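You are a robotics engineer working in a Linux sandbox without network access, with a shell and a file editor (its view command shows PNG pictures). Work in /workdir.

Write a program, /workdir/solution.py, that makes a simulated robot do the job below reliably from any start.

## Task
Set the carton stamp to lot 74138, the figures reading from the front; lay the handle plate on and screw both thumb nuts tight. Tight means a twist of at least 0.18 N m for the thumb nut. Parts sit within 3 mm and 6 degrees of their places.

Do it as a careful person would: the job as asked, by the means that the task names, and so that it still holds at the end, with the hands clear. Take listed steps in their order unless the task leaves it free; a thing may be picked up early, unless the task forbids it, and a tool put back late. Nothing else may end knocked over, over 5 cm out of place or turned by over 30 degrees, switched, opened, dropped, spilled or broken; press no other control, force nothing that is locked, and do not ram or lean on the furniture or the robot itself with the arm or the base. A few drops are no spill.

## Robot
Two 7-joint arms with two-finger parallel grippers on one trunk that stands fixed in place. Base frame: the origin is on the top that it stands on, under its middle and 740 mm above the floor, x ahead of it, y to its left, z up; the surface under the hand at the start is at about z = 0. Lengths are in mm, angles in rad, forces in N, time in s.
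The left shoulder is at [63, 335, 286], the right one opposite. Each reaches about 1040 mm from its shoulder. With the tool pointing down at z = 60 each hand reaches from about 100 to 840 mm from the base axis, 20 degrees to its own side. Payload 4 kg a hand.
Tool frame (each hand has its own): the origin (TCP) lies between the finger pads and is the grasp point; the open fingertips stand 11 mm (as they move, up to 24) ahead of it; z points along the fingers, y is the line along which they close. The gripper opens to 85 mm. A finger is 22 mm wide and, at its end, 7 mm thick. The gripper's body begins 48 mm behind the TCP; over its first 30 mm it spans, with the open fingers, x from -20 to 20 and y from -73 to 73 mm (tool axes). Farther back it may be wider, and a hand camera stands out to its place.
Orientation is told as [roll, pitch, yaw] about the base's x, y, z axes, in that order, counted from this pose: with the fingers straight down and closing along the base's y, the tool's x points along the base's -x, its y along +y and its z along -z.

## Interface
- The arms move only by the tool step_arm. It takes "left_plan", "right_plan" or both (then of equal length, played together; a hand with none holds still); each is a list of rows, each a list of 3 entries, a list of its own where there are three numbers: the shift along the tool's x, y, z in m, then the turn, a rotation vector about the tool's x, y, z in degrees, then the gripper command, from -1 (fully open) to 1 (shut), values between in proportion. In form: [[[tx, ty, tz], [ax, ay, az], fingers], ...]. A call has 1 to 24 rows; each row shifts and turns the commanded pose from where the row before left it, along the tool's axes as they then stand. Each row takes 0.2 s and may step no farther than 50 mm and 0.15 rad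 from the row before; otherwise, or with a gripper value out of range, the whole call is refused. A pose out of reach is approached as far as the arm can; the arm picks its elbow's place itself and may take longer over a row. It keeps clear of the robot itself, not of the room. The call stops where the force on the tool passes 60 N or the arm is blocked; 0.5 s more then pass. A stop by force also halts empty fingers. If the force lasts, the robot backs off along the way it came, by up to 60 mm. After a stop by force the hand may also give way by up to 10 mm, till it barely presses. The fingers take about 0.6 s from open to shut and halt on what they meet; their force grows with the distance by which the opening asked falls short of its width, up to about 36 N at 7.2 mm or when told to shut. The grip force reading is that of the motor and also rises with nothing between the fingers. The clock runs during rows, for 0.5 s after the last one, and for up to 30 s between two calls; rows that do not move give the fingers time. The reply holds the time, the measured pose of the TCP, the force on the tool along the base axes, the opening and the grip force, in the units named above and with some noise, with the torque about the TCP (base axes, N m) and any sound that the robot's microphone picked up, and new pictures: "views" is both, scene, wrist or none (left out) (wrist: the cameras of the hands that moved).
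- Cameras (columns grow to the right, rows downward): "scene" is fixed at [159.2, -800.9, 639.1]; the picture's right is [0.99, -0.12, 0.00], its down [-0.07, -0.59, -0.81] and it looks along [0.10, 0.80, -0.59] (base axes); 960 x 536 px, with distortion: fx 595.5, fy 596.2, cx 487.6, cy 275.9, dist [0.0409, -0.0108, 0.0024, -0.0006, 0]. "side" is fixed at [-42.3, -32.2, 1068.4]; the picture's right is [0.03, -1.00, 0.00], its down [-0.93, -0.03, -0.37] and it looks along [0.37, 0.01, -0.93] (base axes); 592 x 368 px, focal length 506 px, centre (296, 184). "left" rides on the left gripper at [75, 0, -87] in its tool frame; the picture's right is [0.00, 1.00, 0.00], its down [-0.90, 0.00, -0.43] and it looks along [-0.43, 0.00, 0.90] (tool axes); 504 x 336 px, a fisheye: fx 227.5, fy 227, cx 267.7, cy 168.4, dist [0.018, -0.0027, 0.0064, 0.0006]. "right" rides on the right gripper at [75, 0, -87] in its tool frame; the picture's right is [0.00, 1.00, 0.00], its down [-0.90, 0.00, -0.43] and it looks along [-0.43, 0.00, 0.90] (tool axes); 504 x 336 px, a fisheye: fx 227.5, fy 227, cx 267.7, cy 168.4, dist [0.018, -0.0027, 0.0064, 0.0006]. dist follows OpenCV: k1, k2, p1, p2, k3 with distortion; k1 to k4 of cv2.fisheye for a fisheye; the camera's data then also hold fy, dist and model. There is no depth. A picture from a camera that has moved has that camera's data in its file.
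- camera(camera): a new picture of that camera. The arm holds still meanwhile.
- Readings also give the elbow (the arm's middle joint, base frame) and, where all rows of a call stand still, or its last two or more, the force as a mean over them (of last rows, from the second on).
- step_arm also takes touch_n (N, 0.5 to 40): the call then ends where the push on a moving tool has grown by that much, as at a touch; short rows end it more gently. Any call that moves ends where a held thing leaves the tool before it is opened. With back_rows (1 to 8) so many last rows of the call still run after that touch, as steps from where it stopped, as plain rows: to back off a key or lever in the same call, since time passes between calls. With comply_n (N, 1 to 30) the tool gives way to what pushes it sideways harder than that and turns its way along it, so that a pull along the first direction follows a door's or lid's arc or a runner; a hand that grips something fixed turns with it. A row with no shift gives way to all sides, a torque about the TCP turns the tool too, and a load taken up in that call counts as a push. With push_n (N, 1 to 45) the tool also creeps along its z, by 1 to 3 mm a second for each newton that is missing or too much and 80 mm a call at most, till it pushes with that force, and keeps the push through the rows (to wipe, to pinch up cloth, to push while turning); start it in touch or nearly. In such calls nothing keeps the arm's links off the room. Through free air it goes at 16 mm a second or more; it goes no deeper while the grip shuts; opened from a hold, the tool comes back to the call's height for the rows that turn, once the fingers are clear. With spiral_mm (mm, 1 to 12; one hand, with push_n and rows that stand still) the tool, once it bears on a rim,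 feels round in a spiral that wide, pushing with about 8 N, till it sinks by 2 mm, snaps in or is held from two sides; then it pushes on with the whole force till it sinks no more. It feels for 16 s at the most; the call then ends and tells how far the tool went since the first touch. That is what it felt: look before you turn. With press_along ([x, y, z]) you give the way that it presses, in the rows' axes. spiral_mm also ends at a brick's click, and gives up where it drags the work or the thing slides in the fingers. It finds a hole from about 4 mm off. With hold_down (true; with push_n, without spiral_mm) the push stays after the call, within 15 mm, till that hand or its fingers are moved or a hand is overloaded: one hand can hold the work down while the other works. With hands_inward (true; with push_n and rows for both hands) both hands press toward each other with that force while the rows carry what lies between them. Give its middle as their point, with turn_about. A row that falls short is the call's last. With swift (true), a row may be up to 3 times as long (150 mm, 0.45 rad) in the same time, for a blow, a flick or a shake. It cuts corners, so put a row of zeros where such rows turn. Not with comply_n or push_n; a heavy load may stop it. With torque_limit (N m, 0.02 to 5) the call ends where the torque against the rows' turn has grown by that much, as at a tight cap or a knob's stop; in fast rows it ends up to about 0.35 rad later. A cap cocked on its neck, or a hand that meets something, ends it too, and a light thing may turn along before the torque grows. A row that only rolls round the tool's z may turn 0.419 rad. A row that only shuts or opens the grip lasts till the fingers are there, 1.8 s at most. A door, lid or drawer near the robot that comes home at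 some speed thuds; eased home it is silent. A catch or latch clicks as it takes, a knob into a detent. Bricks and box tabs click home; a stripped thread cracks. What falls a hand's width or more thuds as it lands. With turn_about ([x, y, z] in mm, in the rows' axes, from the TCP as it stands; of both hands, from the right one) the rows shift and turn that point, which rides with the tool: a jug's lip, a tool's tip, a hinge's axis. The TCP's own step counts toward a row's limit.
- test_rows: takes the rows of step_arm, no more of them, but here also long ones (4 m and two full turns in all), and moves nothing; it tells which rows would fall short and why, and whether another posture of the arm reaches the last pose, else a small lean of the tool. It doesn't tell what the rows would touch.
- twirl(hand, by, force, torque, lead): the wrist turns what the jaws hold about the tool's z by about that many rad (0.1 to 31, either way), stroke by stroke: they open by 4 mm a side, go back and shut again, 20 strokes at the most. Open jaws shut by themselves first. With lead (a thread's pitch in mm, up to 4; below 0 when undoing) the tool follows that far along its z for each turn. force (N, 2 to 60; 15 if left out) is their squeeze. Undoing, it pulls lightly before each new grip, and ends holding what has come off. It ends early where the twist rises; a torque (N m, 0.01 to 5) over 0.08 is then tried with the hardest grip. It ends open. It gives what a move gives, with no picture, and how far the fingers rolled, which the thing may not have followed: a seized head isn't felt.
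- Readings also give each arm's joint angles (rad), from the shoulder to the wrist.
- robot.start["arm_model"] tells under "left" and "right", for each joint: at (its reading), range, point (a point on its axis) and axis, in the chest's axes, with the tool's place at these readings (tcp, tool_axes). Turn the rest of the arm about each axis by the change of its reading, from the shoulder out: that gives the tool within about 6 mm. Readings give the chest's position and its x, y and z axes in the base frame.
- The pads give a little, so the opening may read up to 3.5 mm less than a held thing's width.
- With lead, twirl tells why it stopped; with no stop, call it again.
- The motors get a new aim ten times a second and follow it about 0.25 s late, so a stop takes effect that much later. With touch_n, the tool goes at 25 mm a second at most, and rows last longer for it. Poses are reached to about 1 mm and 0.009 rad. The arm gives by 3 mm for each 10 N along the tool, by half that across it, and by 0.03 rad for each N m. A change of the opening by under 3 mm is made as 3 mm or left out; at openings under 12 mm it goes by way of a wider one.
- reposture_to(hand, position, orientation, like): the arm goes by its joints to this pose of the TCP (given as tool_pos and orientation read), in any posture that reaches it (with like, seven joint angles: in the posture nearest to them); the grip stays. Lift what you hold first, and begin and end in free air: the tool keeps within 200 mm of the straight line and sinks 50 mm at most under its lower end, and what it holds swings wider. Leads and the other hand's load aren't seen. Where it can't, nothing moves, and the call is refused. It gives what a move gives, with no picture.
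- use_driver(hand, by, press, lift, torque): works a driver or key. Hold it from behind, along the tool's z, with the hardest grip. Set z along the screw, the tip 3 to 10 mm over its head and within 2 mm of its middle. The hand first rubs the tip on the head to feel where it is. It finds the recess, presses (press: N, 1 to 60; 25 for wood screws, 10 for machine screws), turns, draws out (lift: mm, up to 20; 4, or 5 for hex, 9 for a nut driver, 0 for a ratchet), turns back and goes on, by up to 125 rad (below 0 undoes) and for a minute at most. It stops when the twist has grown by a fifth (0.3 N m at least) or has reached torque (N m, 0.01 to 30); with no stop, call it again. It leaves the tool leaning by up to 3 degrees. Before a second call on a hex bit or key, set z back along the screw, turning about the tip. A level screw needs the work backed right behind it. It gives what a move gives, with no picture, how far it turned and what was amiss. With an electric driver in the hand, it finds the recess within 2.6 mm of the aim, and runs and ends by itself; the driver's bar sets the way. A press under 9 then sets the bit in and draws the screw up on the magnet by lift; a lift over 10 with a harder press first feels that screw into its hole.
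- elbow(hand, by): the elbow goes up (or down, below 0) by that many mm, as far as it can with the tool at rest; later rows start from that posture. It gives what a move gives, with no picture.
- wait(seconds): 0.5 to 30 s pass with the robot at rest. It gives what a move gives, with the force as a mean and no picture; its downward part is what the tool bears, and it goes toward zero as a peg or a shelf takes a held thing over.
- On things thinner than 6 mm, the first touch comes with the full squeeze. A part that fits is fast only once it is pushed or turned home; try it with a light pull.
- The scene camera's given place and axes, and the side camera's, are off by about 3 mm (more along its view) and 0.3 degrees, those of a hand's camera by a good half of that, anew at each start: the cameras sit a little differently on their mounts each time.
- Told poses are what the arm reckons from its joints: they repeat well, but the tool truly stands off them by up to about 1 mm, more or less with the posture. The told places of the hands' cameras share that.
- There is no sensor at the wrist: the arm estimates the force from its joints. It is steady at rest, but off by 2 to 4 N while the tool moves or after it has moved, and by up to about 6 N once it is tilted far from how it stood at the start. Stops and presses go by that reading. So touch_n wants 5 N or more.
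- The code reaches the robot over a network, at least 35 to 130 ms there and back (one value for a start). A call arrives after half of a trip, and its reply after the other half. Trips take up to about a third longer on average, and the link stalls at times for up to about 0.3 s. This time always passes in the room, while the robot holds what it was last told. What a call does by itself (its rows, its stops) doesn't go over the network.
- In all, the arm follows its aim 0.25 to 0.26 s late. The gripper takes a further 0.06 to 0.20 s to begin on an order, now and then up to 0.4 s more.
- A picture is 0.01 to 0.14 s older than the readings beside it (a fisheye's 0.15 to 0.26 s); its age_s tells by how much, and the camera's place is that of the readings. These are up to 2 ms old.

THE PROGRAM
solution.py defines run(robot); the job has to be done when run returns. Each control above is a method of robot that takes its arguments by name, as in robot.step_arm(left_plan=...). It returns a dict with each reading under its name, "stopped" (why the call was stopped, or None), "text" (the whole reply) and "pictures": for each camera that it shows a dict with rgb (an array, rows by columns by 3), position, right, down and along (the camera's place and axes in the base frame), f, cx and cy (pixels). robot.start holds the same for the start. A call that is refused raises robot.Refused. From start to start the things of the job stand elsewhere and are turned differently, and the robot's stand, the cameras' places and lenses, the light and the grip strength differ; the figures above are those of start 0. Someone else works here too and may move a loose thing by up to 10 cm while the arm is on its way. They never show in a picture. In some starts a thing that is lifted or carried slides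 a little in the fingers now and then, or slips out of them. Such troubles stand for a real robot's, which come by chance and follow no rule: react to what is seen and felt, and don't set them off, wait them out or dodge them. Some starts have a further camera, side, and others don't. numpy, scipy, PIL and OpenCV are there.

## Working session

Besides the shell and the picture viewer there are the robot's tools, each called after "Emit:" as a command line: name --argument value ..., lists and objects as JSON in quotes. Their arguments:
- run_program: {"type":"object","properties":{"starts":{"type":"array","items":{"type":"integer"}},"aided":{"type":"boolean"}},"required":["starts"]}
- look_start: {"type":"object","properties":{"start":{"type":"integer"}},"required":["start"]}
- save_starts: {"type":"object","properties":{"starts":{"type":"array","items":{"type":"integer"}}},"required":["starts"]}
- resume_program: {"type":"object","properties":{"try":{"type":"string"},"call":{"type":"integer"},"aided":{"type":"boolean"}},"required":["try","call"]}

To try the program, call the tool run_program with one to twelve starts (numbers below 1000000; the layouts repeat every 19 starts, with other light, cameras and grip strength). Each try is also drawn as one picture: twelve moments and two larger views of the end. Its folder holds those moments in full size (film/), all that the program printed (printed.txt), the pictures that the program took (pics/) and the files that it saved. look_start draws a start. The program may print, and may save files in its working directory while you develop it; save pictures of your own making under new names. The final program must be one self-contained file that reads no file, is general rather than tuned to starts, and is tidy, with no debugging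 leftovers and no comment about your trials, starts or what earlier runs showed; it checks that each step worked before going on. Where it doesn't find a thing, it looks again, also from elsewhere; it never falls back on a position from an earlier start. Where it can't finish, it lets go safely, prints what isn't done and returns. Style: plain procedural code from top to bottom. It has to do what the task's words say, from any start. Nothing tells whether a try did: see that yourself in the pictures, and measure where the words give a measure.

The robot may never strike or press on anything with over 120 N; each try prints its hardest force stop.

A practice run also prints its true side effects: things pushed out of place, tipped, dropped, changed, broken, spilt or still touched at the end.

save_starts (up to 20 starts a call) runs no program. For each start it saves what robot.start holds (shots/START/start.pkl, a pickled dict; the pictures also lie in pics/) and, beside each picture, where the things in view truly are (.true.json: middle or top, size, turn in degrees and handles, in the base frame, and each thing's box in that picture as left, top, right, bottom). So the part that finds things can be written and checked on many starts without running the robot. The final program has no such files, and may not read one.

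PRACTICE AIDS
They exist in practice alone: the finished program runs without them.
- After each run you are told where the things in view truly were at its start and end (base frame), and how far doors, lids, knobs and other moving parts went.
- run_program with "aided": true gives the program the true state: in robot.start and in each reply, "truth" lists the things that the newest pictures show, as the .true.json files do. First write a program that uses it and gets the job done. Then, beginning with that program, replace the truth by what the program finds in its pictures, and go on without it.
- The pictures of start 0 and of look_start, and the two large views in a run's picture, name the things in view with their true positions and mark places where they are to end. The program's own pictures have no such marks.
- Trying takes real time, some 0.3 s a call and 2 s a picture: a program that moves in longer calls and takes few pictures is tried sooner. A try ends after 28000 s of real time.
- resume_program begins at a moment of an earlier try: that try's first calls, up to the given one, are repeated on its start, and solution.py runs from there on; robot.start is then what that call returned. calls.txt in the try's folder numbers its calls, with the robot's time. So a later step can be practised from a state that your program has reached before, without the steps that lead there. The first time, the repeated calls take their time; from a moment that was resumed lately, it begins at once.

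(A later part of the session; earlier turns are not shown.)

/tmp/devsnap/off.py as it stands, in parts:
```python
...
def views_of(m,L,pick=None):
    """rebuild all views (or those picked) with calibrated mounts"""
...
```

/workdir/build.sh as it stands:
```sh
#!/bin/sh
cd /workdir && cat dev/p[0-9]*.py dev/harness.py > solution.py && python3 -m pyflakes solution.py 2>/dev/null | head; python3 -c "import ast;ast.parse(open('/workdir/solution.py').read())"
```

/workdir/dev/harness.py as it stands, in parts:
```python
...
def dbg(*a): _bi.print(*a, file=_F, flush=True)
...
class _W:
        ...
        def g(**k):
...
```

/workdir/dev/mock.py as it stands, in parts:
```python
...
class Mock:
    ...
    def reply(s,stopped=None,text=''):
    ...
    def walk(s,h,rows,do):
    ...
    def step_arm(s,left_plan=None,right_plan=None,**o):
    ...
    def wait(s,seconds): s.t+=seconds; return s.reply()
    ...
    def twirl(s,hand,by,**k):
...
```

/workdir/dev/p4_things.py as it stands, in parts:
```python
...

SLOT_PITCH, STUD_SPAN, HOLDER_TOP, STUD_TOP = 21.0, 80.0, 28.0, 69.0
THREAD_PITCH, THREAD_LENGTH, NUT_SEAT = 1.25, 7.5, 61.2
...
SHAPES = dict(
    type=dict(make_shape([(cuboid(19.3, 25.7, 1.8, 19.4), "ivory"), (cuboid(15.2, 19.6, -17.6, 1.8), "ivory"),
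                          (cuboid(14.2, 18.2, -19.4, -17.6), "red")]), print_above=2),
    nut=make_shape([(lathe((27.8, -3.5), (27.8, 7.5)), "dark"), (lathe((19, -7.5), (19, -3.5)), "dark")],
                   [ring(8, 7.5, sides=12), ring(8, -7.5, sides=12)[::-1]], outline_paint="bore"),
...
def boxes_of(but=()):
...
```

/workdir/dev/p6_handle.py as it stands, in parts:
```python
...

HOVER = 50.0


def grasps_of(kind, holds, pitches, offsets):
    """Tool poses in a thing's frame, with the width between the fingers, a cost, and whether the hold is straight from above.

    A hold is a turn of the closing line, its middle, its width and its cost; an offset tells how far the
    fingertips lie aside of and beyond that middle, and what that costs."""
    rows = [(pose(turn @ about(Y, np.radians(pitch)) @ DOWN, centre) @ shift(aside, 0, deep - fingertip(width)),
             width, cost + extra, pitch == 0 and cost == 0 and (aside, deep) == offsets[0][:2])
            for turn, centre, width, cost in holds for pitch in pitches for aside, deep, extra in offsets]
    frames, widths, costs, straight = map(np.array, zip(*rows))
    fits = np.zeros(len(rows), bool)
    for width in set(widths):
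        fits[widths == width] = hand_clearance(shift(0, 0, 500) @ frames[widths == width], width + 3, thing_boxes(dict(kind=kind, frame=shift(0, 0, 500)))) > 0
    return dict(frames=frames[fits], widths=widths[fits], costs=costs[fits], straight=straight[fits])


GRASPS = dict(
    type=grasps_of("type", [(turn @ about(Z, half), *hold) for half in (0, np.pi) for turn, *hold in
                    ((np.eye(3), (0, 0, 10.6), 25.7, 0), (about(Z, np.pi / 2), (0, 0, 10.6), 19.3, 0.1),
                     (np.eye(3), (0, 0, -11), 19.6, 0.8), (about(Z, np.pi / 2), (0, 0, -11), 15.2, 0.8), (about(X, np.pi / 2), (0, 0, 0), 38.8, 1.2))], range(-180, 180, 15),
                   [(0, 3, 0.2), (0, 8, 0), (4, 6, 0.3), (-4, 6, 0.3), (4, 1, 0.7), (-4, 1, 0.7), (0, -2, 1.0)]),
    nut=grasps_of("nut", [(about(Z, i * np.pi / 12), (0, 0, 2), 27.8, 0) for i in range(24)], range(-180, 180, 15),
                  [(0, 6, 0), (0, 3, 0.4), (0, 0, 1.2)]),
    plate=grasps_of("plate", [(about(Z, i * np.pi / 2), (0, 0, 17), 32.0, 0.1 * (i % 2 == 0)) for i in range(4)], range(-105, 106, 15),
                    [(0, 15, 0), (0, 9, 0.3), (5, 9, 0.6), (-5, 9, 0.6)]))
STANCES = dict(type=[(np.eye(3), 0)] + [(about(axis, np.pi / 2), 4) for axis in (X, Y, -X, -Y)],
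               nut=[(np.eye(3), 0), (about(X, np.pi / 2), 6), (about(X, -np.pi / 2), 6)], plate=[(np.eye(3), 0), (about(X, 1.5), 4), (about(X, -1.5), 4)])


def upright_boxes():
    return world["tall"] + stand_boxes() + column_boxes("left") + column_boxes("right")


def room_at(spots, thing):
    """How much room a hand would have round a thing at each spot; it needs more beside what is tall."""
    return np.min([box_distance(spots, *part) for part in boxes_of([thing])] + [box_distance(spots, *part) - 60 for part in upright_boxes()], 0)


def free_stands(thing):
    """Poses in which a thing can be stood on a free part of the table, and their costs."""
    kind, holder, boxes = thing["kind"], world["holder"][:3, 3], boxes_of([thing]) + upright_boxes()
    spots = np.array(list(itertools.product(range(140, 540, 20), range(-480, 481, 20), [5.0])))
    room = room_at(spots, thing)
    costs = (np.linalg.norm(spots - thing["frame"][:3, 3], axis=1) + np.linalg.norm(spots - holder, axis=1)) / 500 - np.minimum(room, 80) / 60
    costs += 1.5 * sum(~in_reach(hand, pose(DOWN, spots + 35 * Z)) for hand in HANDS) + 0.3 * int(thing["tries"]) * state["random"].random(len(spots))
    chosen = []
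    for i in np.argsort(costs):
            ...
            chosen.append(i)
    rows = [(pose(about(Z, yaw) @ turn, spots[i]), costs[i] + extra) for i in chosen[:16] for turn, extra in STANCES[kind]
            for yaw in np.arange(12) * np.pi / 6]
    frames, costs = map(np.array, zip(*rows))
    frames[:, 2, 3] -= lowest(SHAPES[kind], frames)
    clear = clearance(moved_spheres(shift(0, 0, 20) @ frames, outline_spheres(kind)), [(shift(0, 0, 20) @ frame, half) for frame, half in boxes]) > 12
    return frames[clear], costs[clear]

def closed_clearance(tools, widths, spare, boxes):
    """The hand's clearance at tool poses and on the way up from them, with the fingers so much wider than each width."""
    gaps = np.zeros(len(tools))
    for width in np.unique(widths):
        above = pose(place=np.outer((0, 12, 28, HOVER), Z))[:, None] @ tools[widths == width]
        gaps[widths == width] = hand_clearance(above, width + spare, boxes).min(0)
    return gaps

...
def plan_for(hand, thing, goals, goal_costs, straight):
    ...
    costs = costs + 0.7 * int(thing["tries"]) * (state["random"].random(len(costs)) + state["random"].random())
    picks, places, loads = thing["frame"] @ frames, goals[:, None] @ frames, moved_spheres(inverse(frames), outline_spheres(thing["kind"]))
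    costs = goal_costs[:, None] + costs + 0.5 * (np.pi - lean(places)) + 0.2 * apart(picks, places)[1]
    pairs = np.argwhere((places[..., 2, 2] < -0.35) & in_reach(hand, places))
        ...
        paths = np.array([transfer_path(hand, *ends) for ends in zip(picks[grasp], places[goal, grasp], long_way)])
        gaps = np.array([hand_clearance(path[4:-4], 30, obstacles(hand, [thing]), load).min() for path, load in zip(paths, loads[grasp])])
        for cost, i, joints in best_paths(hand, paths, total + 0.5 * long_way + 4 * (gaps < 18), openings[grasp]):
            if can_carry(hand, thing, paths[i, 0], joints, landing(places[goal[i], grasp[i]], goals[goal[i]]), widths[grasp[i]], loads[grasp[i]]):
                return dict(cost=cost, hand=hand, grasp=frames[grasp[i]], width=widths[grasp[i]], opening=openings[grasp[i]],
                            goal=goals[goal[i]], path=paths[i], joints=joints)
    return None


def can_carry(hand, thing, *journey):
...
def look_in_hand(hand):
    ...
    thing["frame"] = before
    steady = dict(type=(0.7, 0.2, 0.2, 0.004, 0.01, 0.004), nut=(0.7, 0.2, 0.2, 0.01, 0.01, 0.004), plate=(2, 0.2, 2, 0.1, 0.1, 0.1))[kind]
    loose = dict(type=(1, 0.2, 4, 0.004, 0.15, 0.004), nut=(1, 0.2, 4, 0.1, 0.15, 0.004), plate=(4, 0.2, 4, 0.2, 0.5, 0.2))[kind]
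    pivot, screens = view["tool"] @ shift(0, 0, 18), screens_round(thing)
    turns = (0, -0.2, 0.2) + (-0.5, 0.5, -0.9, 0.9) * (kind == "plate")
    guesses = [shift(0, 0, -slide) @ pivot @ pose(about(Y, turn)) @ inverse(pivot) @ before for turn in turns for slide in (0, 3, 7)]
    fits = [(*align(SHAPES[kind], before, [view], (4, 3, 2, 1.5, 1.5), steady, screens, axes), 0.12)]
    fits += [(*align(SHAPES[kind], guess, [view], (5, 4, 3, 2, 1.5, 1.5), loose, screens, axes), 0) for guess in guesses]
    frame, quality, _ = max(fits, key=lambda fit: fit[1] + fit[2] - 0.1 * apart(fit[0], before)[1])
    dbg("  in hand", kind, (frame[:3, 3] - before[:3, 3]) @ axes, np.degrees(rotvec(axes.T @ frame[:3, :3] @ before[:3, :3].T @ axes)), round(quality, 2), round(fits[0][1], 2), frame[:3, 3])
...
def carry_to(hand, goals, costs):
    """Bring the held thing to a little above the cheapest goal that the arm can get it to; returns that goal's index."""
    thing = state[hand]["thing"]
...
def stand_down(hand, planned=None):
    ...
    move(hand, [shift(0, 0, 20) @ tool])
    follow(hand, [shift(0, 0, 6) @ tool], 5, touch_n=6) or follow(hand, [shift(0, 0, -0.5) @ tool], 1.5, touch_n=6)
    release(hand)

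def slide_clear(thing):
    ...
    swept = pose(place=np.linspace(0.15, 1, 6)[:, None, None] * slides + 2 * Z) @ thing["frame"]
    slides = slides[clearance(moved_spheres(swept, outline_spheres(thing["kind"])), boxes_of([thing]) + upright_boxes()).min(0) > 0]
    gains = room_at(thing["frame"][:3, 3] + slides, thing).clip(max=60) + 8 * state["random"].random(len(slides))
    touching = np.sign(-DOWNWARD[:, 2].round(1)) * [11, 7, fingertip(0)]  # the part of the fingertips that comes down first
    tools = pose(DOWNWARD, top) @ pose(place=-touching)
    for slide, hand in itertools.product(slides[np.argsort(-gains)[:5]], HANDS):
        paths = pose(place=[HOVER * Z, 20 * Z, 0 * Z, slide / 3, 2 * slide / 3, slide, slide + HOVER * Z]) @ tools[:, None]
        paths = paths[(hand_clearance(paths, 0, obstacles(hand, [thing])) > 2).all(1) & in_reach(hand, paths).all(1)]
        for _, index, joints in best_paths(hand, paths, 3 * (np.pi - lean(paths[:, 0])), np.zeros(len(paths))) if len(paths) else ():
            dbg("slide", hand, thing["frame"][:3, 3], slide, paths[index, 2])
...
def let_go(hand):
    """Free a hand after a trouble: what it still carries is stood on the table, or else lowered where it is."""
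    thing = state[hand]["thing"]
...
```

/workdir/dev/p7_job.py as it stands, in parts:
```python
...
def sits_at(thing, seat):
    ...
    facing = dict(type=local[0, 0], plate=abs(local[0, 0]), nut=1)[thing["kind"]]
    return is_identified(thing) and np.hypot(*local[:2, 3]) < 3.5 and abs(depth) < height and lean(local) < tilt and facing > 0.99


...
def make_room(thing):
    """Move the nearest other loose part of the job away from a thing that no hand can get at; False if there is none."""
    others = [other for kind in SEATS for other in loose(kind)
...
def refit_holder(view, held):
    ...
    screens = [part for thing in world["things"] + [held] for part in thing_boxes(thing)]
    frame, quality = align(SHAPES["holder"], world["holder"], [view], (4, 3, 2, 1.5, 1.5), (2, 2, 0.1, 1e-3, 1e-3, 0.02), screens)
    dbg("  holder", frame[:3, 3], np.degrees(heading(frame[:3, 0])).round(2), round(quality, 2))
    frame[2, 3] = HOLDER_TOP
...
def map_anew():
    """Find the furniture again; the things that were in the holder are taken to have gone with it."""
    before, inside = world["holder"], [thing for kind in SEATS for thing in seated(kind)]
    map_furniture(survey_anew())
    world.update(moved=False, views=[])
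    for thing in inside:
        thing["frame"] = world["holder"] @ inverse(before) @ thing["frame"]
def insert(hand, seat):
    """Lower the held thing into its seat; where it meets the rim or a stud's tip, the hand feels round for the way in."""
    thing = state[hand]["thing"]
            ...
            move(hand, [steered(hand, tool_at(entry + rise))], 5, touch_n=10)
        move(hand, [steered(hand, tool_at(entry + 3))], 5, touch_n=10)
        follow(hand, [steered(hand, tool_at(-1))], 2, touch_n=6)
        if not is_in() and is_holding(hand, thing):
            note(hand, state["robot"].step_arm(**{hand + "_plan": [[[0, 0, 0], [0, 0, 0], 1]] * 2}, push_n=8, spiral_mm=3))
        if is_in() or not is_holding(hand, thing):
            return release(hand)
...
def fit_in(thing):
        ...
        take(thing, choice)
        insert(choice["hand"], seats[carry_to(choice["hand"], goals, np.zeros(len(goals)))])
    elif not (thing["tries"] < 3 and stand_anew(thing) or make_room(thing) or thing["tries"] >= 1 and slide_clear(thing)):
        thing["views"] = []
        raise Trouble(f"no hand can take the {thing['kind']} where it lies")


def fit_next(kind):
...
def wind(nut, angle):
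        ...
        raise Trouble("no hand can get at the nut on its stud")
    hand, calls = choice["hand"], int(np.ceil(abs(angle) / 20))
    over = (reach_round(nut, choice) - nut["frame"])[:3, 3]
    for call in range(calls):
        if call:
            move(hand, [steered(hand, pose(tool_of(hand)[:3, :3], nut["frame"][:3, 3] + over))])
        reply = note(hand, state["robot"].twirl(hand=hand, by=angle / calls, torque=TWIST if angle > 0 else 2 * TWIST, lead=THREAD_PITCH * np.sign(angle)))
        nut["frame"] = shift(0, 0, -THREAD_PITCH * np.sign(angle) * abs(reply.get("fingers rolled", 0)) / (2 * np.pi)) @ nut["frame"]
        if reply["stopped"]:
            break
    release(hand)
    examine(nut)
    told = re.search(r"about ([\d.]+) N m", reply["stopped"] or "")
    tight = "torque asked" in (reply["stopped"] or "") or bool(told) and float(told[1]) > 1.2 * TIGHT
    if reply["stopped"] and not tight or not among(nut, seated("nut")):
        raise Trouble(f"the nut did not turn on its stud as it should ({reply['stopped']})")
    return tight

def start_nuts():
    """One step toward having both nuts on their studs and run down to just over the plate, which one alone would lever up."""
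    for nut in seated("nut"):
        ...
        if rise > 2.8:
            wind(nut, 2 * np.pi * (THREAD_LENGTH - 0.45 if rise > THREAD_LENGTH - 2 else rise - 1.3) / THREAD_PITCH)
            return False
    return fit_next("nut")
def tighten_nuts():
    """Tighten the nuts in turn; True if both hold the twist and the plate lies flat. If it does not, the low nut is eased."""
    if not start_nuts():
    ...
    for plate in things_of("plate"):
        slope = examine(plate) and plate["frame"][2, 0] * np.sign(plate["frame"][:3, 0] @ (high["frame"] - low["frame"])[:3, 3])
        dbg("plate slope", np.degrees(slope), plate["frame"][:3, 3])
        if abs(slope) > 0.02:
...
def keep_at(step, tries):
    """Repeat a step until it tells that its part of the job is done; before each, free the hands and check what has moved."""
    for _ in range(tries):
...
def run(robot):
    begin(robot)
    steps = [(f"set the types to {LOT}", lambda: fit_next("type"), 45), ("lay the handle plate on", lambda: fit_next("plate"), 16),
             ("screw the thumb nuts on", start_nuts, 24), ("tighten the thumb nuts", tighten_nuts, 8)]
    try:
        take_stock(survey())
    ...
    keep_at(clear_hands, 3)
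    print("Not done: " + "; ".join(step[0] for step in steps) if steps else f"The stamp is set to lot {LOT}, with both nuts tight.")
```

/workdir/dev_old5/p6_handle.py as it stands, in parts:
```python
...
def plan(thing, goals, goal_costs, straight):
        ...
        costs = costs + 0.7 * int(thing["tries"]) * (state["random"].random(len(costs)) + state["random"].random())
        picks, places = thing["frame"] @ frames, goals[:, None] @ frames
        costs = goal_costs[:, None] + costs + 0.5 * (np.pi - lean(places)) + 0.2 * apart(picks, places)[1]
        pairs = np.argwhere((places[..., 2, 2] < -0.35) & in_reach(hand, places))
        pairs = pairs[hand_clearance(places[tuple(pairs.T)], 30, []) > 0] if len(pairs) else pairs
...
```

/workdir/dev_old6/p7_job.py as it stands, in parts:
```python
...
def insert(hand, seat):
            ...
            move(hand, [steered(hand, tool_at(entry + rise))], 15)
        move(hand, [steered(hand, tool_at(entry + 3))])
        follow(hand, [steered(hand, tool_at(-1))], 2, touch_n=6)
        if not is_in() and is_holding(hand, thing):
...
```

```bash
cd /workdir && cat > /tmp/tidy2.py <<'EOF'
def sub(path, old, new):
    s=open(path).read(); assert s.count(old)==1,(path,old,s.count(old)); open(path,'w').write(s.replace(old,new))
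sub('dev/p4_things.py','SLOT_PITCH, STUD_SPAN, HOLDER_TOP, STUD_TOP = 21.0, 80.0, 28.0, 69.0','SLOT_PITCH, STUD_SPAN, HOLDER_TOP = 21.0, 80.0, 28.0')
P='dev/p6_handle.py'
s=open(P).read()
a=s.index('HOVER = 50.0'); b=s.index('def upright_boxes')
s=s[:a]+'''HOVER = 50.0
QUARTER = np.pi / 2


def grasps_of(kind, holds, pitches, offsets):
    """Tool poses in a thing's frame, with the width between the fingers, a cost, and whether each is from straight above.

    A hold is a turn of the closing line, its middle, its width and its cost; an offset tells how far the
    fingertips lie aside of and beyond that middle, and what that costs."""
    rows = [(pose(turn @ about(Y, np.radians(pitch)) @ DOWN, centre) @ shift(aside, 0, deep - fingertip(width)),
             width, cost + extra, pitch == 0 and cost == 0 and (aside, deep) == offsets[0][:2])
            for turn, centre, width, cost in holds for pitch in pitches for aside, deep, extra in offsets]
    frames, widths, costs, straight = map(np.array, zip(*rows))
    aloft, fits = shift(0, 0, 500), np.zeros(len(rows), bool)
    body = thing_boxes(dict(kind=kind, frame=aloft))
    for width in set(widths):
        fits[widths == width] = hand_clearance(aloft @ frames[widths == width], width + 3, body) > 0
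    return dict(frames=frames[fits], widths=widths[fits], costs=costs[fits], straight=straight[fits])


TYPE_HOLDS = ((np.eye(3), (0, 0, 10.6), 25.7, 0), (about(Z, QUARTER), (0, 0, 10.6), 19.3, 0.1),  # by its head
              (np.eye(3), (0, 0, -11), 19.6, 0.8), (about(Z, QUARTER), (0, 0, -11), 15.2, 0.8),  # by its shank
              (about(X, QUARTER), (0, 0, 0), 38.8, 1.2))  # by its two ends
GRASPS = dict(
    type=grasps_of("type", [(turn @ about(Z, half), *hold) for half in (0, np.pi) for turn, *hold in TYPE_HOLDS],
                   range(-180, 180, 15),
                   [(0, 3, 0.2), (0, 8, 0), (4, 6, 0.3), (-4, 6, 0.3), (4, 1, 0.7), (-4, 1, 0.7), (0, -2, 1.0)]),
    nut=grasps_of("nut", [(about(Z, i * np.pi / 12), (0, 0, 2), 27.8, 0) for i in range(24)],
                  range(-180, 180, 15), [(0, 6, 0), (0, 3, 0.4), (0, 0, 1.2)]),
    plate=grasps_of("plate", [(about(Z, i * QUARTER), (0, 0, 17), 32.0, 0.1 * (i % 2 == 0)) for i in range(4)],
                    range(-105, 106, 15), [(0, 15, 0), (0, 9, 0.3), (5, 9, 0.6), (-5, 9, 0.6)]))
STANCES = dict(  # the ways in which a thing may be set down, and their costs
    type=[(np.eye(3), 0)] + [(about(axis, QUARTER), 4) for axis in (X, Y, -X, -Y)],
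    nut=[(np.eye(3), 0), (about(X, QUARTER), 6), (about(X, -QUARTER), 6)],
    plate=[(np.eye(3), 0), (about(X, 1.5), 4), (about(X, -1.5), 4)])
HELD_FAST = dict(  # slacks, in the tool's axes, for a thing that has kept its place in the fingers
    type=(0.7, 0.2, 0.2, 0.004, 0.01, 0.004), nut=(0.7, 0.2, 0.2, 0.01, 0.01, 0.004), plate=(2, 0.2, 2, 0.1, 0.1, 0.1))
HELD_LOOSE = dict(  # and for one that has slid
    type=(1, 0.2, 4, 0.004, 0.15, 0.004), nut=(1, 0.2, 4, 0.1, 0.15, 0.004), plate=(4, 0.2, 4, 0.2, 0.5, 0.2))


'''+s[b:]
open(P,'w').write(s)
sub(P,'''a cost, and whether each is from straight above.''','''a cost, and whether each is a straight one.''')
sub(P,'''    return np.min([box_distance(spots, *part) for part in boxes_of([thing])] + [box_distance(spots, *part) - 60 for part in upright_boxes()], 0)
''','''    return np.min([box_distance(spots, *part) for part in boxes_of([thing])]
                  + [box_distance(spots, *part) - 60 for part in upright_boxes()], 0)
''')
sub(P,'''    kind, holder, boxes = thing["kind"], world["holder"][:3, 3], boxes_of([thing]) + upright_boxes()
''','''    kind, ends = thing["kind"], (thing["frame"][:3, 3], world["holder"][:3, 3])
''')
sub(P,'''    costs = (np.linalg.norm(spots - thing["frame"][:3, 3], axis=1) + np.linalg.norm(spots - holder, axis=1)) / 500 - np.minimum(room, 80) / 60
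    costs += 1.5 * sum(~in_reach(hand, pose(DOWN, spots + 35 * Z)) for hand in HANDS) + 0.3 * int(thing["tries"]) * state["random"].random(len(spots))
''','''    costs = sum(np.linalg.norm(spots - end, axis=1) for end in ends) / 500 - np.minimum(room, 80) / 60
    costs += 1.5 * sum(~in_reach(hand, pose(DOWN, spots + 35 * Z)) for hand in HANDS)
    costs += 0.3 * int(thing["tries"]) * state["random"].random(len(spots))
''')
sub(P,'''    rows = [(pose(about(Z, yaw) @ turn, spots[i]), costs[i] + extra) for i in chosen[:16] for turn, extra in STANCES[kind]
            for yaw in np.arange(12) * np.pi / 6]
''','''    rows = [(pose(about(Z, yaw) @ turn, spots[i]), costs[i] + extra)
            for i in chosen[:16] for turn, extra in STANCES[kind] for yaw in np.arange(12) * np.pi / 6]
''')
sub(P,'''    clear = clearance(moved_spheres(shift(0, 0, 20) @ frames, outline_spheres(kind)), [(shift(0, 0, 20) @ frame, half) for frame, half in boxes]) > 12
''','''    off_table = shift(0, 0, 20)  # all is raised alike, so that the table does not count
    boxes = [(off_table @ frame, half) for frame, half in boxes_of([thing]) + upright_boxes()]
    clear = clearance(moved_spheres(off_table @ frames, outline_spheres(kind)), boxes) > 12
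''')
sub(P,'''    """The hand's clearance at tool poses and on the way up from them, with the fingers so much wider than each width."""''',
'''    """The hand's clearance at tool poses and on the way up, with the fingers so much wider than each width."""''')
sub(P,'''        above = pose(place=np.outer((0, 12, 28, HOVER), Z))[:, None] @ tools[widths == width]
        gaps[widths == width] = hand_clearance(above, width + spare, boxes).min(0)
''','''        rising = pose(place=np.outer((0, 12, 28, HOVER), Z))[:, None] @ tools[widths == width]
        gaps[widths == width] = hand_clearance(rising, width + spare, boxes).min(0)
''')
sub(P,'''    picks, places, loads = thing["frame"] @ frames, goals[:, None] @ frames, moved_spheres(inverse(frames), outline_spheres(thing["kind"]))
''','''    picks, places = thing["frame"] @ frames, goals[:, None] @ frames
    loads = moved_spheres(inverse(frames), outline_spheres(thing["kind"]))
''')
sub(P,'''        gaps = np.array([hand_clearance(path[4:-4], 30, obstacles(hand, [thing]), load).min() for path, load in zip(paths, loads[grasp])])
        for cost, i, joints in best_paths(hand, paths, total + 0.5 * long_way + 4 * (gaps < 18), openings[grasp]):
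            if can_carry(hand, thing, paths[i, 0], joints, landing(places[goal[i], grasp[i]], goals[goal[i]]), widths[grasp[i]], loads[grasp[i]]):
                return dict(cost=cost, hand=hand, grasp=frames[grasp[i]], width=widths[grasp[i]], opening=openings[grasp[i]],
                            goal=goals[goal[i]], path=paths[i], joints=joints)
''','''        gaps = np.array([hand_clearance(path[4:-4], 30, obstacles(hand, [thing]), load).min()
                         for path, load in zip(paths, loads[grasp])])
        for cost, i, joints in best_paths(hand, paths, total + 0.5 * long_way + 4 * (gaps < 18), openings[grasp]):
            end, hold = goals[goal[i]], grasp[i]
            if can_carry(hand, thing, paths[i, 0], joints, landing(end @ frames[hold], end), widths[hold], loads[hold]):
                return dict(cost=cost, hand=hand, grasp=frames[hold], width=widths[hold], opening=openings[hold],
                            goal=end, path=paths[i], joints=joints)
''')
sub(P,'''    steady = dict(type=(0.7, 0.2, 0.2, 0.004, 0.01, 0.004), nut=(0.7, 0.2, 0.2, 0.01, 0.01, 0.004), plate=(2, 0.2, 2, 0.1, 0.1, 0.1))[kind]
    loose = dict(type=(1, 0.2, 4, 0.004, 0.15, 0.004), nut=(1, 0.2, 4, 0.1, 0.15, 0.004), plate=(4, 0.2, 4, 0.2, 0.5, 0.2))[kind]
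''','')
sub(P,'''    guesses = [shift(0, 0, -slide) @ pivot @ pose(about(Y, turn)) @ inverse(pivot) @ before for turn in turns for slide in (0, 3, 7)]
    fits = [(*align(SHAPES[kind], before, [view], (4, 3, 2, 1.5, 1.5), steady, screens, axes), 0.12)]
    fits += [(*align(SHAPES[kind], guess, [view], (5, 4, 3, 2, 1.5, 1.5), loose, screens, axes), 0) for guess in guesses]
''','''    fits = [(*align(SHAPES[kind], before, [view], (4, 3, 2, 1.5, 1.5), HELD_FAST[kind], screens, axes), 0.12)]
    for turn, slide in itertools.product(turns, (0, 3, 7)):
        guess = shift(0, 0, -slide) @ pivot @ pose(about(Y, turn)) @ inverse(pivot) @ before
        fits.append((*align(SHAPES[kind], guess, [view], (5, 4, 3, 2, 1.5, 1.5), HELD_LOOSE[kind], screens, axes), 0))
''')
sub(P,'''    """Bring the held thing to a little above the cheapest goal that the arm can get it to; returns that goal's index."""''',
'''    """Bring the held thing to a little above the cheapest goal that the arm can get it to; returns its index."""''')
sub(P,'''    follow(hand, [shift(0, 0, 6) @ tool], 5, touch_n=6) or follow(hand, [shift(0, 0, -0.5) @ tool], 1.5, touch_n=6)
''','''    if not follow(hand, [shift(0, 0, 6) @ tool], 5, touch_n=6):
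        follow(hand, [shift(0, 0, -0.5) @ tool], 1.5, touch_n=6)
''')
sub(P,'''    slides = slides[clearance(moved_spheres(swept, outline_spheres(thing["kind"])), boxes_of([thing]) + upright_boxes()).min(0) > 0]
''','''    gaps = clearance(moved_spheres(swept, outline_spheres(thing["kind"])), boxes_of([thing]) + upright_boxes())
    slides = slides[gaps.min(0) > 0]
''')
sub(P,'''  # the part of the fingertips that comes down first''','''  # the lowest corner of the fingertips''')
sub(P,'''        paths = pose(place=[HOVER * Z, 20 * Z, 0 * Z, slide / 3, 2 * slide / 3, slide, slide + HOVER * Z]) @ tools[:, None]
''','''        stroke = pose(place=[HOVER * Z, 20 * Z, 0 * Z, slide / 3, 2 * slide / 3, slide, slide + HOVER * Z])
        paths = stroke @ tools[:, None]
''')
sub(P,'''np.zeros(len(paths))) if len(paths) else ():''','''np.zeros(len(paths))):''')
sub(P,'''    """Free a hand after a trouble: what it still carries is stood on the table, or else lowered where it is."""''',
'''    """Free a hand after a failed step: what it still carries is stood on the table, or else lowered where it is."""''')
sub(P,'''def upright_boxes():
''','''def upright_boxes():
    """What stands tall on the table: walls, leaflet, and the robot's stand and columns."""
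''')

P='dev/p7_job.py'
sub(P,'''    return is_identified(thing) and np.hypot(*local[:2, 3]) < 3.5 and abs(depth) < height and lean(local) < tilt and facing > 0.99
''','''    in_place = np.hypot(*local[:2, 3]) < 3.5 and abs(depth) < height
    return is_identified(thing) and in_place and lean(local) < tilt and facing > 0.99
''')
sub(P,'''    """Move the nearest other loose part of the job away from a thing that no hand can get at; False if there is none."""''',
'''    """Move the nearest other loose part away from a thing that no hand can get at; False if there is none."""''')
sub(P,'''    frame, quality = align(SHAPES["holder"], world["holder"], [view], (4, 3, 2, 1.5, 1.5), (2, 2, 0.1, 1e-3, 1e-3, 0.02), screens)
''','''    slack = (2, 2, 0.1, 1e-3, 1e-3, 0.02)
    frame, quality = align(SHAPES["holder"], world["holder"], [view], (4, 3, 2, 1.5, 1.5), slack, screens)
''')
sub(P,'''    """Lower the held thing into its seat; where it meets the rim or a stud's tip, the hand feels round for the way in."""''',
'''    """Lower the held thing into its seat; where it meets the rim or a stud's tip, feel round for the way in."""''')
sub(P,'''        move(hand, [steered(hand, tool_at(entry + 3))], 5, touch_n=10)
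''','''        move(hand, [steered(hand, tool_at(entry + 3))])
''')
sub(P,'''            note(hand, state["robot"].step_arm(**{hand + "_plan": [[[0, 0, 0], [0, 0, 0], 1]] * 2}, push_n=8, spiral_mm=3))
''','''            still = [[[0, 0, 0], [0, 0, 0], 1]] * 2
            note(hand, state["robot"].step_arm(**{hand + "_plan": still}, push_n=8, spiral_mm=3))
''')
sub(P,'''        insert(choice["hand"], seats[carry_to(choice["hand"], goals, np.zeros(len(goals)))])
    elif not (thing["tries"] < 3 and stand_anew(thing) or make_room(thing) or thing["tries"] >= 1 and slide_clear(thing)):
        thing["views"] = []
''','''        insert(choice["hand"], seats[carry_to(choice["hand"], goals, np.zeros(len(goals)))])
        return
    tries = thing["tries"]
    if not ((tries < 3 and stand_anew(thing)) or make_room(thing) or (tries >= 1 and slide_clear(thing))):
        thing["views"] = []
''')
sub(P,'''        reply = note(hand, state["robot"].twirl(hand=hand, by=angle / calls, torque=TWIST if angle > 0 else 2 * TWIST, lead=THREAD_PITCH * np.sign(angle)))
        nut["frame"] = shift(0, 0, -THREAD_PITCH * np.sign(angle) * abs(reply.get("fingers rolled", 0)) / (2 * np.pi)) @ nut["frame"]
        if reply["stopped"]:
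            break
    release(hand)
    examine(nut)
    told = re.search(r"about ([\\d.]+) N m", reply["stopped"] or "")
    tight = "torque asked" in (reply["stopped"] or "") or bool(told) and float(told[1]) > 1.2 * TIGHT
    if reply["stopped"] and not tight or not among(nut, seated("nut")):
        raise Trouble(f"the nut did not turn on its stud as it should ({reply['stopped']})")
''','''        reply = note(hand, state["robot"].twirl(hand=hand, by=angle / calls, torque=torque, lead=lead))
        nut["frame"] = shift(0, 0, -lead * abs(reply.get("fingers rolled", 0)) / (2 * np.pi)) @ nut["frame"]
        stopped = reply["stopped"] or ""
        if stopped:
            break
    release(hand)
    examine(nut)
    told = re.search(r"about ([\\d.]+) N m", stopped)
    tight = "torque asked" in stopped or (bool(told) and float(told[1]) > 1.2 * TIGHT)
    if (stopped and not tight) or not among(nut, seated("nut")):
        raise Trouble(f"the nut did not turn on its stud as it should ({stopped or 'it is not seen there'})")
''')
sub(P,'''    hand, calls = choice["hand"], int(np.ceil(abs(angle) / 20))
''','''    hand, calls = choice["hand"], int(np.ceil(abs(angle) / 20))
    torque, lead = (TWIST, THREAD_PITCH) if angle > 0 else (2 * TWIST, -THREAD_PITCH)
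''')
sub(P,'''    """One step toward having both nuts on their studs and run down to just over the plate, which one alone would lever up."""''',
'''    """One step toward having both nuts run down to just over the plate, which one alone would lever up."""''')
sub(P,'''            wind(nut, 2 * np.pi * (THREAD_LENGTH - 0.45 if rise > THREAD_LENGTH - 2 else rise - 1.3) / THREAD_PITCH)
''','''            travel = THREAD_LENGTH - 0.45 if rise > THREAD_LENGTH - 2 else rise - 1.3
            wind(nut, 2 * np.pi * travel / THREAD_PITCH)
''')
sub(P,'''    """Tighten the nuts in turn; True if both hold the twist and the plate lies flat. If it does not, the low nut is eased."""''',
'''    """Tighten the nuts in turn; True if both hold the twist and the plate lies flat, else its low end is eased."""''')
sub(P,'''        slope = examine(plate) and plate["frame"][2, 0] * np.sign(plate["frame"][:3, 0] @ (high["frame"] - low["frame"])[:3, 3])
''','''        if not examine(plate):
            return False
        along = plate["frame"][:3, 0]
        slope = along[2] * np.sign(along @ (high["frame"] - low["frame"])[:3, 3])
''')
sub(P,'''    """Repeat a step until it tells that its part of the job is done; before each, free the hands and check what has moved."""''',
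'''    """Repeat a step until its part of the job is done; before each, free the hands and look at what has moved."""''')
sub(P,'''    steps = [(f"set the types to {LOT}", lambda: fit_next("type"), 45), ("lay the handle plate on", lambda: fit_next("plate"), 16),
             ("screw the thumb nuts on", start_nuts, 24), ("tighten the thumb nuts", tighten_nuts, 8)]
''','''    steps = [(f"set the types to {LOT}", lambda: fit_next("type"), 60),
             ("lay the handle plate on", lambda: fit_next("plate"), 20),
             ("screw the thumb nuts on", start_nuts, 30),
             ("tighten the thumb nuts", tighten_nuts, 8)]
''')
sub(P,'''    print("Not done: " + "; ".join(step[0] for step in steps) if steps else f"The stamp is set to lot {LOT}, with both nuts tight.")
''','''    if steps:
        print("Not done: " + "; ".join(name for name, _, _ in steps))
    else:
        print(f"The stamp is set to lot {LOT}, with the plate on and both nuts tight.")
''')
EOF
python /tmp/tidy2.py && ./build.sh && python -c "
import ast;ast.parse(open('/workdir/solution.py').read())"; for f in dev/p[0-9]*.py; do grep -nv "^ *dbg(" $f | awk -v f=$f '{l=$0; sub(/^[0-9]+:/,"",l); if(length(l)>120) print substr(f,5,2) ":" $0}'; done; cat dev/off.py | head -70
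```

```text
import pickle,glob,sys,numpy as np,cv2,os
np.set_printoptions(precision=2,suppress=True,linewidth=170)
def source(*parts):
    import types
    m=types.ModuleType('sol'); src=''.join(open(f).read() for f in sorted(glob.glob('/workdir/dev/p[0-9]*.py')))
    open('/tmp/sol.py','w').write(src)
    exec(compile(src,'/tmp/sol.py','exec'),m.__dict__); return m
DATA={int(d.split('start')[1]):d for d in sorted(glob.glob('/workdir/runs/00[67]_start*'))}
def load(s): return pickle.load(open((DATA[s] if isinstance(s,int) else s)+'/log.pkl','rb'))
def truths(L):
    T={}
    for e in L['log']:
        for t in e['truth'] or []:
            if 'yaw' in t: T.setdefault((t['name'],tuple(t['centre'])),t)
    return list(T.values())
def sheet(ims,out,cols,labels=None):
    H=max(i.shape[0] for i in ims);W=max(i.shape[1] for i in ims);o=[]
    for k,i in enumerate(ims):
        if i.ndim==2:i=np.dstack([i]*3)
        i=cv2.copyMakeBorder(np.ascontiguousarray(np.clip(i,0,255).astype(np.uint8)),0,H-i.shape[0]+2,0,W-i.shape[1]+2,0)
        if labels: cv2.putText(i,str(labels[k]),(3,13),0,0.45,(0,255,255),1)
        o.append(i)
    while len(o)%cols:o.append(o[0]*0)
    cv2.imwrite(out,np.vstack([np.hstack(o[i:i+cols]) for i in range(0,len(o),cols)])[:,:,::-1])
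def crop(m,v,c,half,size=200):
    eye=v['camera'][:3,3];w=m.unit(np.array(c,float)-eye);r=m.unit(np.cross(v['camera'][:3,1],w));d=np.cross(w,r)
    g=(np.arange(size)+.5)/size*2*half-half
    P=np.array(c)+g[None,:,None]*r+g[:,None,None]*d
    uv=m.project(v,P).astype(np.float32)
    def to(Q):
        Q=np.asarray(Q)-eye;Q=Q/(Q@w)[...,None]*np.linalg.norm(np.array(c)-eye)
        return np.stack([Q@r,Q@d],-1)/(2*half)*size+size/2-.5
    return cv2.remap(v['rgb'],uv[...,0],uv[...,1],cv2.INTER_CUBIC),to
class Fake:
    def __init__(s,start): s.start=start
def mkview(m,e):
    v=e['view']; J=e.get('joints')
    if J is None:
        P=m.postures(v['hand'],v['tool'][None])[0]
        J={v['hand']:P[np.abs(P[:2,[2,4]]).sum(1).argmin()],m.OTHER[v['hand']]:np.array(m.REST+[0])}
    for h in J: m.state['readings'][h+'_joint angles']=J[h]
    return m.painted(m.view_of(v['hand'],dict(rgb=v['rgb'],f=v['focal'][0],fy=v['focal'][1],cx=v['centre'][0],cy=v['centre'][1],dist=v['dist']),v['tool'],v['gap']))
def views_of(m,L,pick=None):
    """rebuild all views (or those picked) with calibrated mounts"""
    m.begin(Fake(dict(L['start'])))
    for h in m.HANDS:
        es=[e for e in L['log'] if e['view']['hand']==h and e['view']['gap']>84][:3]
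        if es:
            m.state[h]['table']=m.table_colour([e['view'] for e in es])
            m.calibrate(h,[mkview(m,e) for e in es])
    for i,e in enumerate(L['log']):
        if pick is None or pick(i,e): e['v']=mkview(m,e)
    return [e for e in L['log'] if 'v' in e]
def groups(es):
    G={}
    for e in es:
        if 'about' in e: G.setdefault((e['about']['name'],tuple(e['about']['centre'])),[]).append(e)
    return [(g[0]['about'],[e['v'] for e in g]) for g in G.values()]
def draw(m,shape,F,v,half,size=200,centre=None,gamma=0.75,mark=True):
    im,to=crop(m,v,F[:3,3] if centre is None else centre,half,size); im=np.ascontiguousarray((255*(np.clip(im,0,255)/255.)**gamma).astype(np.uint8))
    e=m.seen_edges(shape,F,v,[])
    if mark:
      for p in to(m.carry(F,e[:,:3])): cv2.circle(im,tuple((p*16).round().astype(int)),8,(0,255,0),-1,cv2.LINE_AA,4)
    return im
```

```bash
cd /workdir && cat > final.sh <<'EOF'
#!/bin/bash
# builds the program without the development harness
cd /workdir; cat dev/p[0-9]*.py | grep -v "^ *dbg(" | python -c "import sys; sys.stdout.write(sys.stdin.read().rstrip() + '\n')" > ${1:-solution.py}
EOF
chmod +x final.sh && ./final.sh /tmp/final.py && cat > /tmp/unused.py <<'EOF'
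import ast,sys,builtins,collections
src=open('/tmp/final.py').read(); T=ast.parse(src)
loads=collections.Counter(n.id for n in ast.walk(T) if isinstance(n,ast.Name) and isinstance(n.ctx,ast.Load))
top=set()
for n in T.body:
    if isinstance(n,(ast.FunctionDef,ast.ClassDef)): top.add(n.name)
    elif isinstance(n,ast.Assign): top|={m.id for t in n.targets for m in ast.walk(t) if isinstance(m,ast.Name)}
    elif isinstance(n,(ast.Import,ast.ImportFrom)): top|={(a.asname or a.name) for a in n.names}
print('unused top',[t for t in top if not loads[t]])
for f in T.body:
    if isinstance(f,ast.FunctionDef):
        st={n.id for n in ast.walk(f) if isinstance(n,ast.Name) and isinstance(n.ctx,ast.Store)}|{a.arg for n in ast.walk(f) if isinstance(n,ast.arguments) for a in n.args+[x for x in (n.vararg,n.kwarg) if x]}|{n.name for n in ast.walk(f) if isinstance(n,(ast.FunctionDef,ast.ExceptHandler)) and n is not f and n.name}
        ld={n.id for n in ast.walk(f) if isinstance(n,ast.Name) and isinstance(n.ctx,ast.Load)}
        if st-ld-{'_'}: print(f.name,'unused',st-ld-{'_'})
        if ld-st-top-set(dir(builtins)): print(f.name,'UNDEFINED',ld-st-top-set(dir(builtins)))
        if st&top: print(f.name,'shadows',st&top)
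print(len(src.split('\n')),'lines')
EOF
python /tmp/unused.py
cat > /tmp/eq.py <<'EOF'
import sys,types; sys.path.insert(0,'/workdir/dev')
from off import *
def src(d):
    m=types.ModuleType('sol'); exec(''.join(open(f).read() for f in sorted(glob.glob(f'/workdir/{d}/p[0-9]*.py'))),m.__dict__); m.dbg=lambda *a:None; return m
out=[]
for d in ('dev_old6','dev'):
    m=src(d); L=load('/workdir/runs/017_start12'); es=views_of(m,L,lambda i,e:i<7); V=[e['v'] for e in es]
    m.map_furniture(V); o=[m.world['holder'],m.world['rack']]+[b[0] for b in m.world['tall']+m.world['low']]
    for k,n in m.COUNTS.items():
        for t in m.sightings(k,V,n): o+=[t['frame'],t['score']]+([m.read_figure(t['frame'],V)[1]] if k=='type' else [])
    o+=[g['frames'] for g in m.GRASPS.values()]+[g['costs'] for g in m.GRASPS.values()]
    out.append(o)
print(len(out[0]),len(out[1]),max(np.abs(np.array(a)-b).max() for a,b in zip(*out)))
EOF
python /tmp/eq.py; ./mockall.sh 0 1 2 3 4 5 6 7 8 9 10 11 12 14 15 17 18 1:1 4:2 9:5
```

```text
unused top ['run']
lathe UNDEFINED {'x', 'y'}
map_anew shadows {'inside'}
2102 lines
54 54 0.0
Still running in the background as job /tmp/bash_jobs.1000/346daeb82670 (pid 25504).
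```

```bash
sleep 120; cat /tmp/bash_jobs.1000/346daeb82670/stdout; ps aux | grep mock | head; uptime
```

```text
unused top ['run']
lathe UNDEFINED {'x', 'y'}
map_anew shadows {'inside'}
2102 lines
54 54 0.0
1 ran done 8 sim902 cpu48 sw14 
0 ran done 8 sim926 cpu51 sw17 
2 ran done 8 sim936 cpu60 sw16 HIT-8.3@[401. 482. 330.]
3 ran done 8 sim909 cpu59 sw16 the right hand cannot bring the type where it 
4 ran done 8 sim939 cpu53 sw19 
5 ran done 8 sim917 cpu56 sw16 
7 ran done 8 sim867 cpu52 sw17 
6 ran done 8 sim976 cpu57 sw17 the left arm finds no way to another posture
8 ran done 8 sim765 cpu32 sw3 
9 ran done 8 sim803 cpu36 sw13 no hand can take the type where it lies | HIT-1.4@[206. 288.  52.] | slid x14
10 ran done 8 sim845 cpu36 sw16 
11 ran done 8 sim804 cpu35 sw15 
14 ran done 8 sim888 cpu50 sw16 
12 ran done 8 sim919 cpu55 sw12 
17 ran done 8 sim784 cpu32 sw21 
15 ran done 8 sim958 cpu62 sw27 
18 ran done 8 sim906 cpu46 sw25 
1:1 ran done 8 sim917 cpu44 sw23 
9:5 ran done 8 sim836 cpu35 sw14 
4:2 ran done 8 sim1091 cpu69 sw32 no hand can take the plate where it lies | slid x14
agent    25565  0.0  0.0   4320  2656 ?        S    14:48   0:00 grep mock
 14:48:46 up  8:36,  0 users,  load average: 0.26, 1.13, 0.84
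```

```bash
cd /workdir && python - <<'EOF'
p='dev/p7_job.py'; s=open(p).read()
s=s.replace('''    before, inside = world["holder"], [thing for kind in SEATS for thing in seated(kind)]''','''    before, fitted = world["holder"], [thing for kind in SEATS for thing in seated(kind)]''').replace('''    for thing in inside:''','''    for thing in fitted:''')
open(p,'w').write(s)
EOF
./build.sh && cat >> solution.py <<'EOF'
_job = _run
def _run(robot):
    _job(robot)
    for nut in things_of('nut'):
        examine(nut)
        choice = plan(nut, nut["frame"] @ pose(about(Z, np.arange(24) * np.pi / 12)), np.zeros(24), True)
        hand = choice['hand']; reach_round(nut, choice)
        r = robot.wait(seconds=2); dbg('TORQUE open', r[hand + '_ft_torque'])
        fingers(hand, 0)
        r = robot.wait(seconds=2); dbg('TORQUE shut', r[hand + '_ft_torque'])
        for sign, n in ((1, 8), (-1, 16)):
            for _ in range(n):
                r = robot.step_arm(**{hand + '_plan': [[[0, 0, 0], [0, 0, 0.25 * sign], 1]] * 2 + [[[0, 0, 0], [0, 0, 0], 1]] * 3})
                dbg('TORQUE', sign, r[hand + '_orientation'][2], r[hand + '_ft_torque'], [t['yaw'] for t in r.get('truth', []) if 'nut' in t['name']])
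        note(hand, r); release(hand)
EOF
```

```text
(no output)
```

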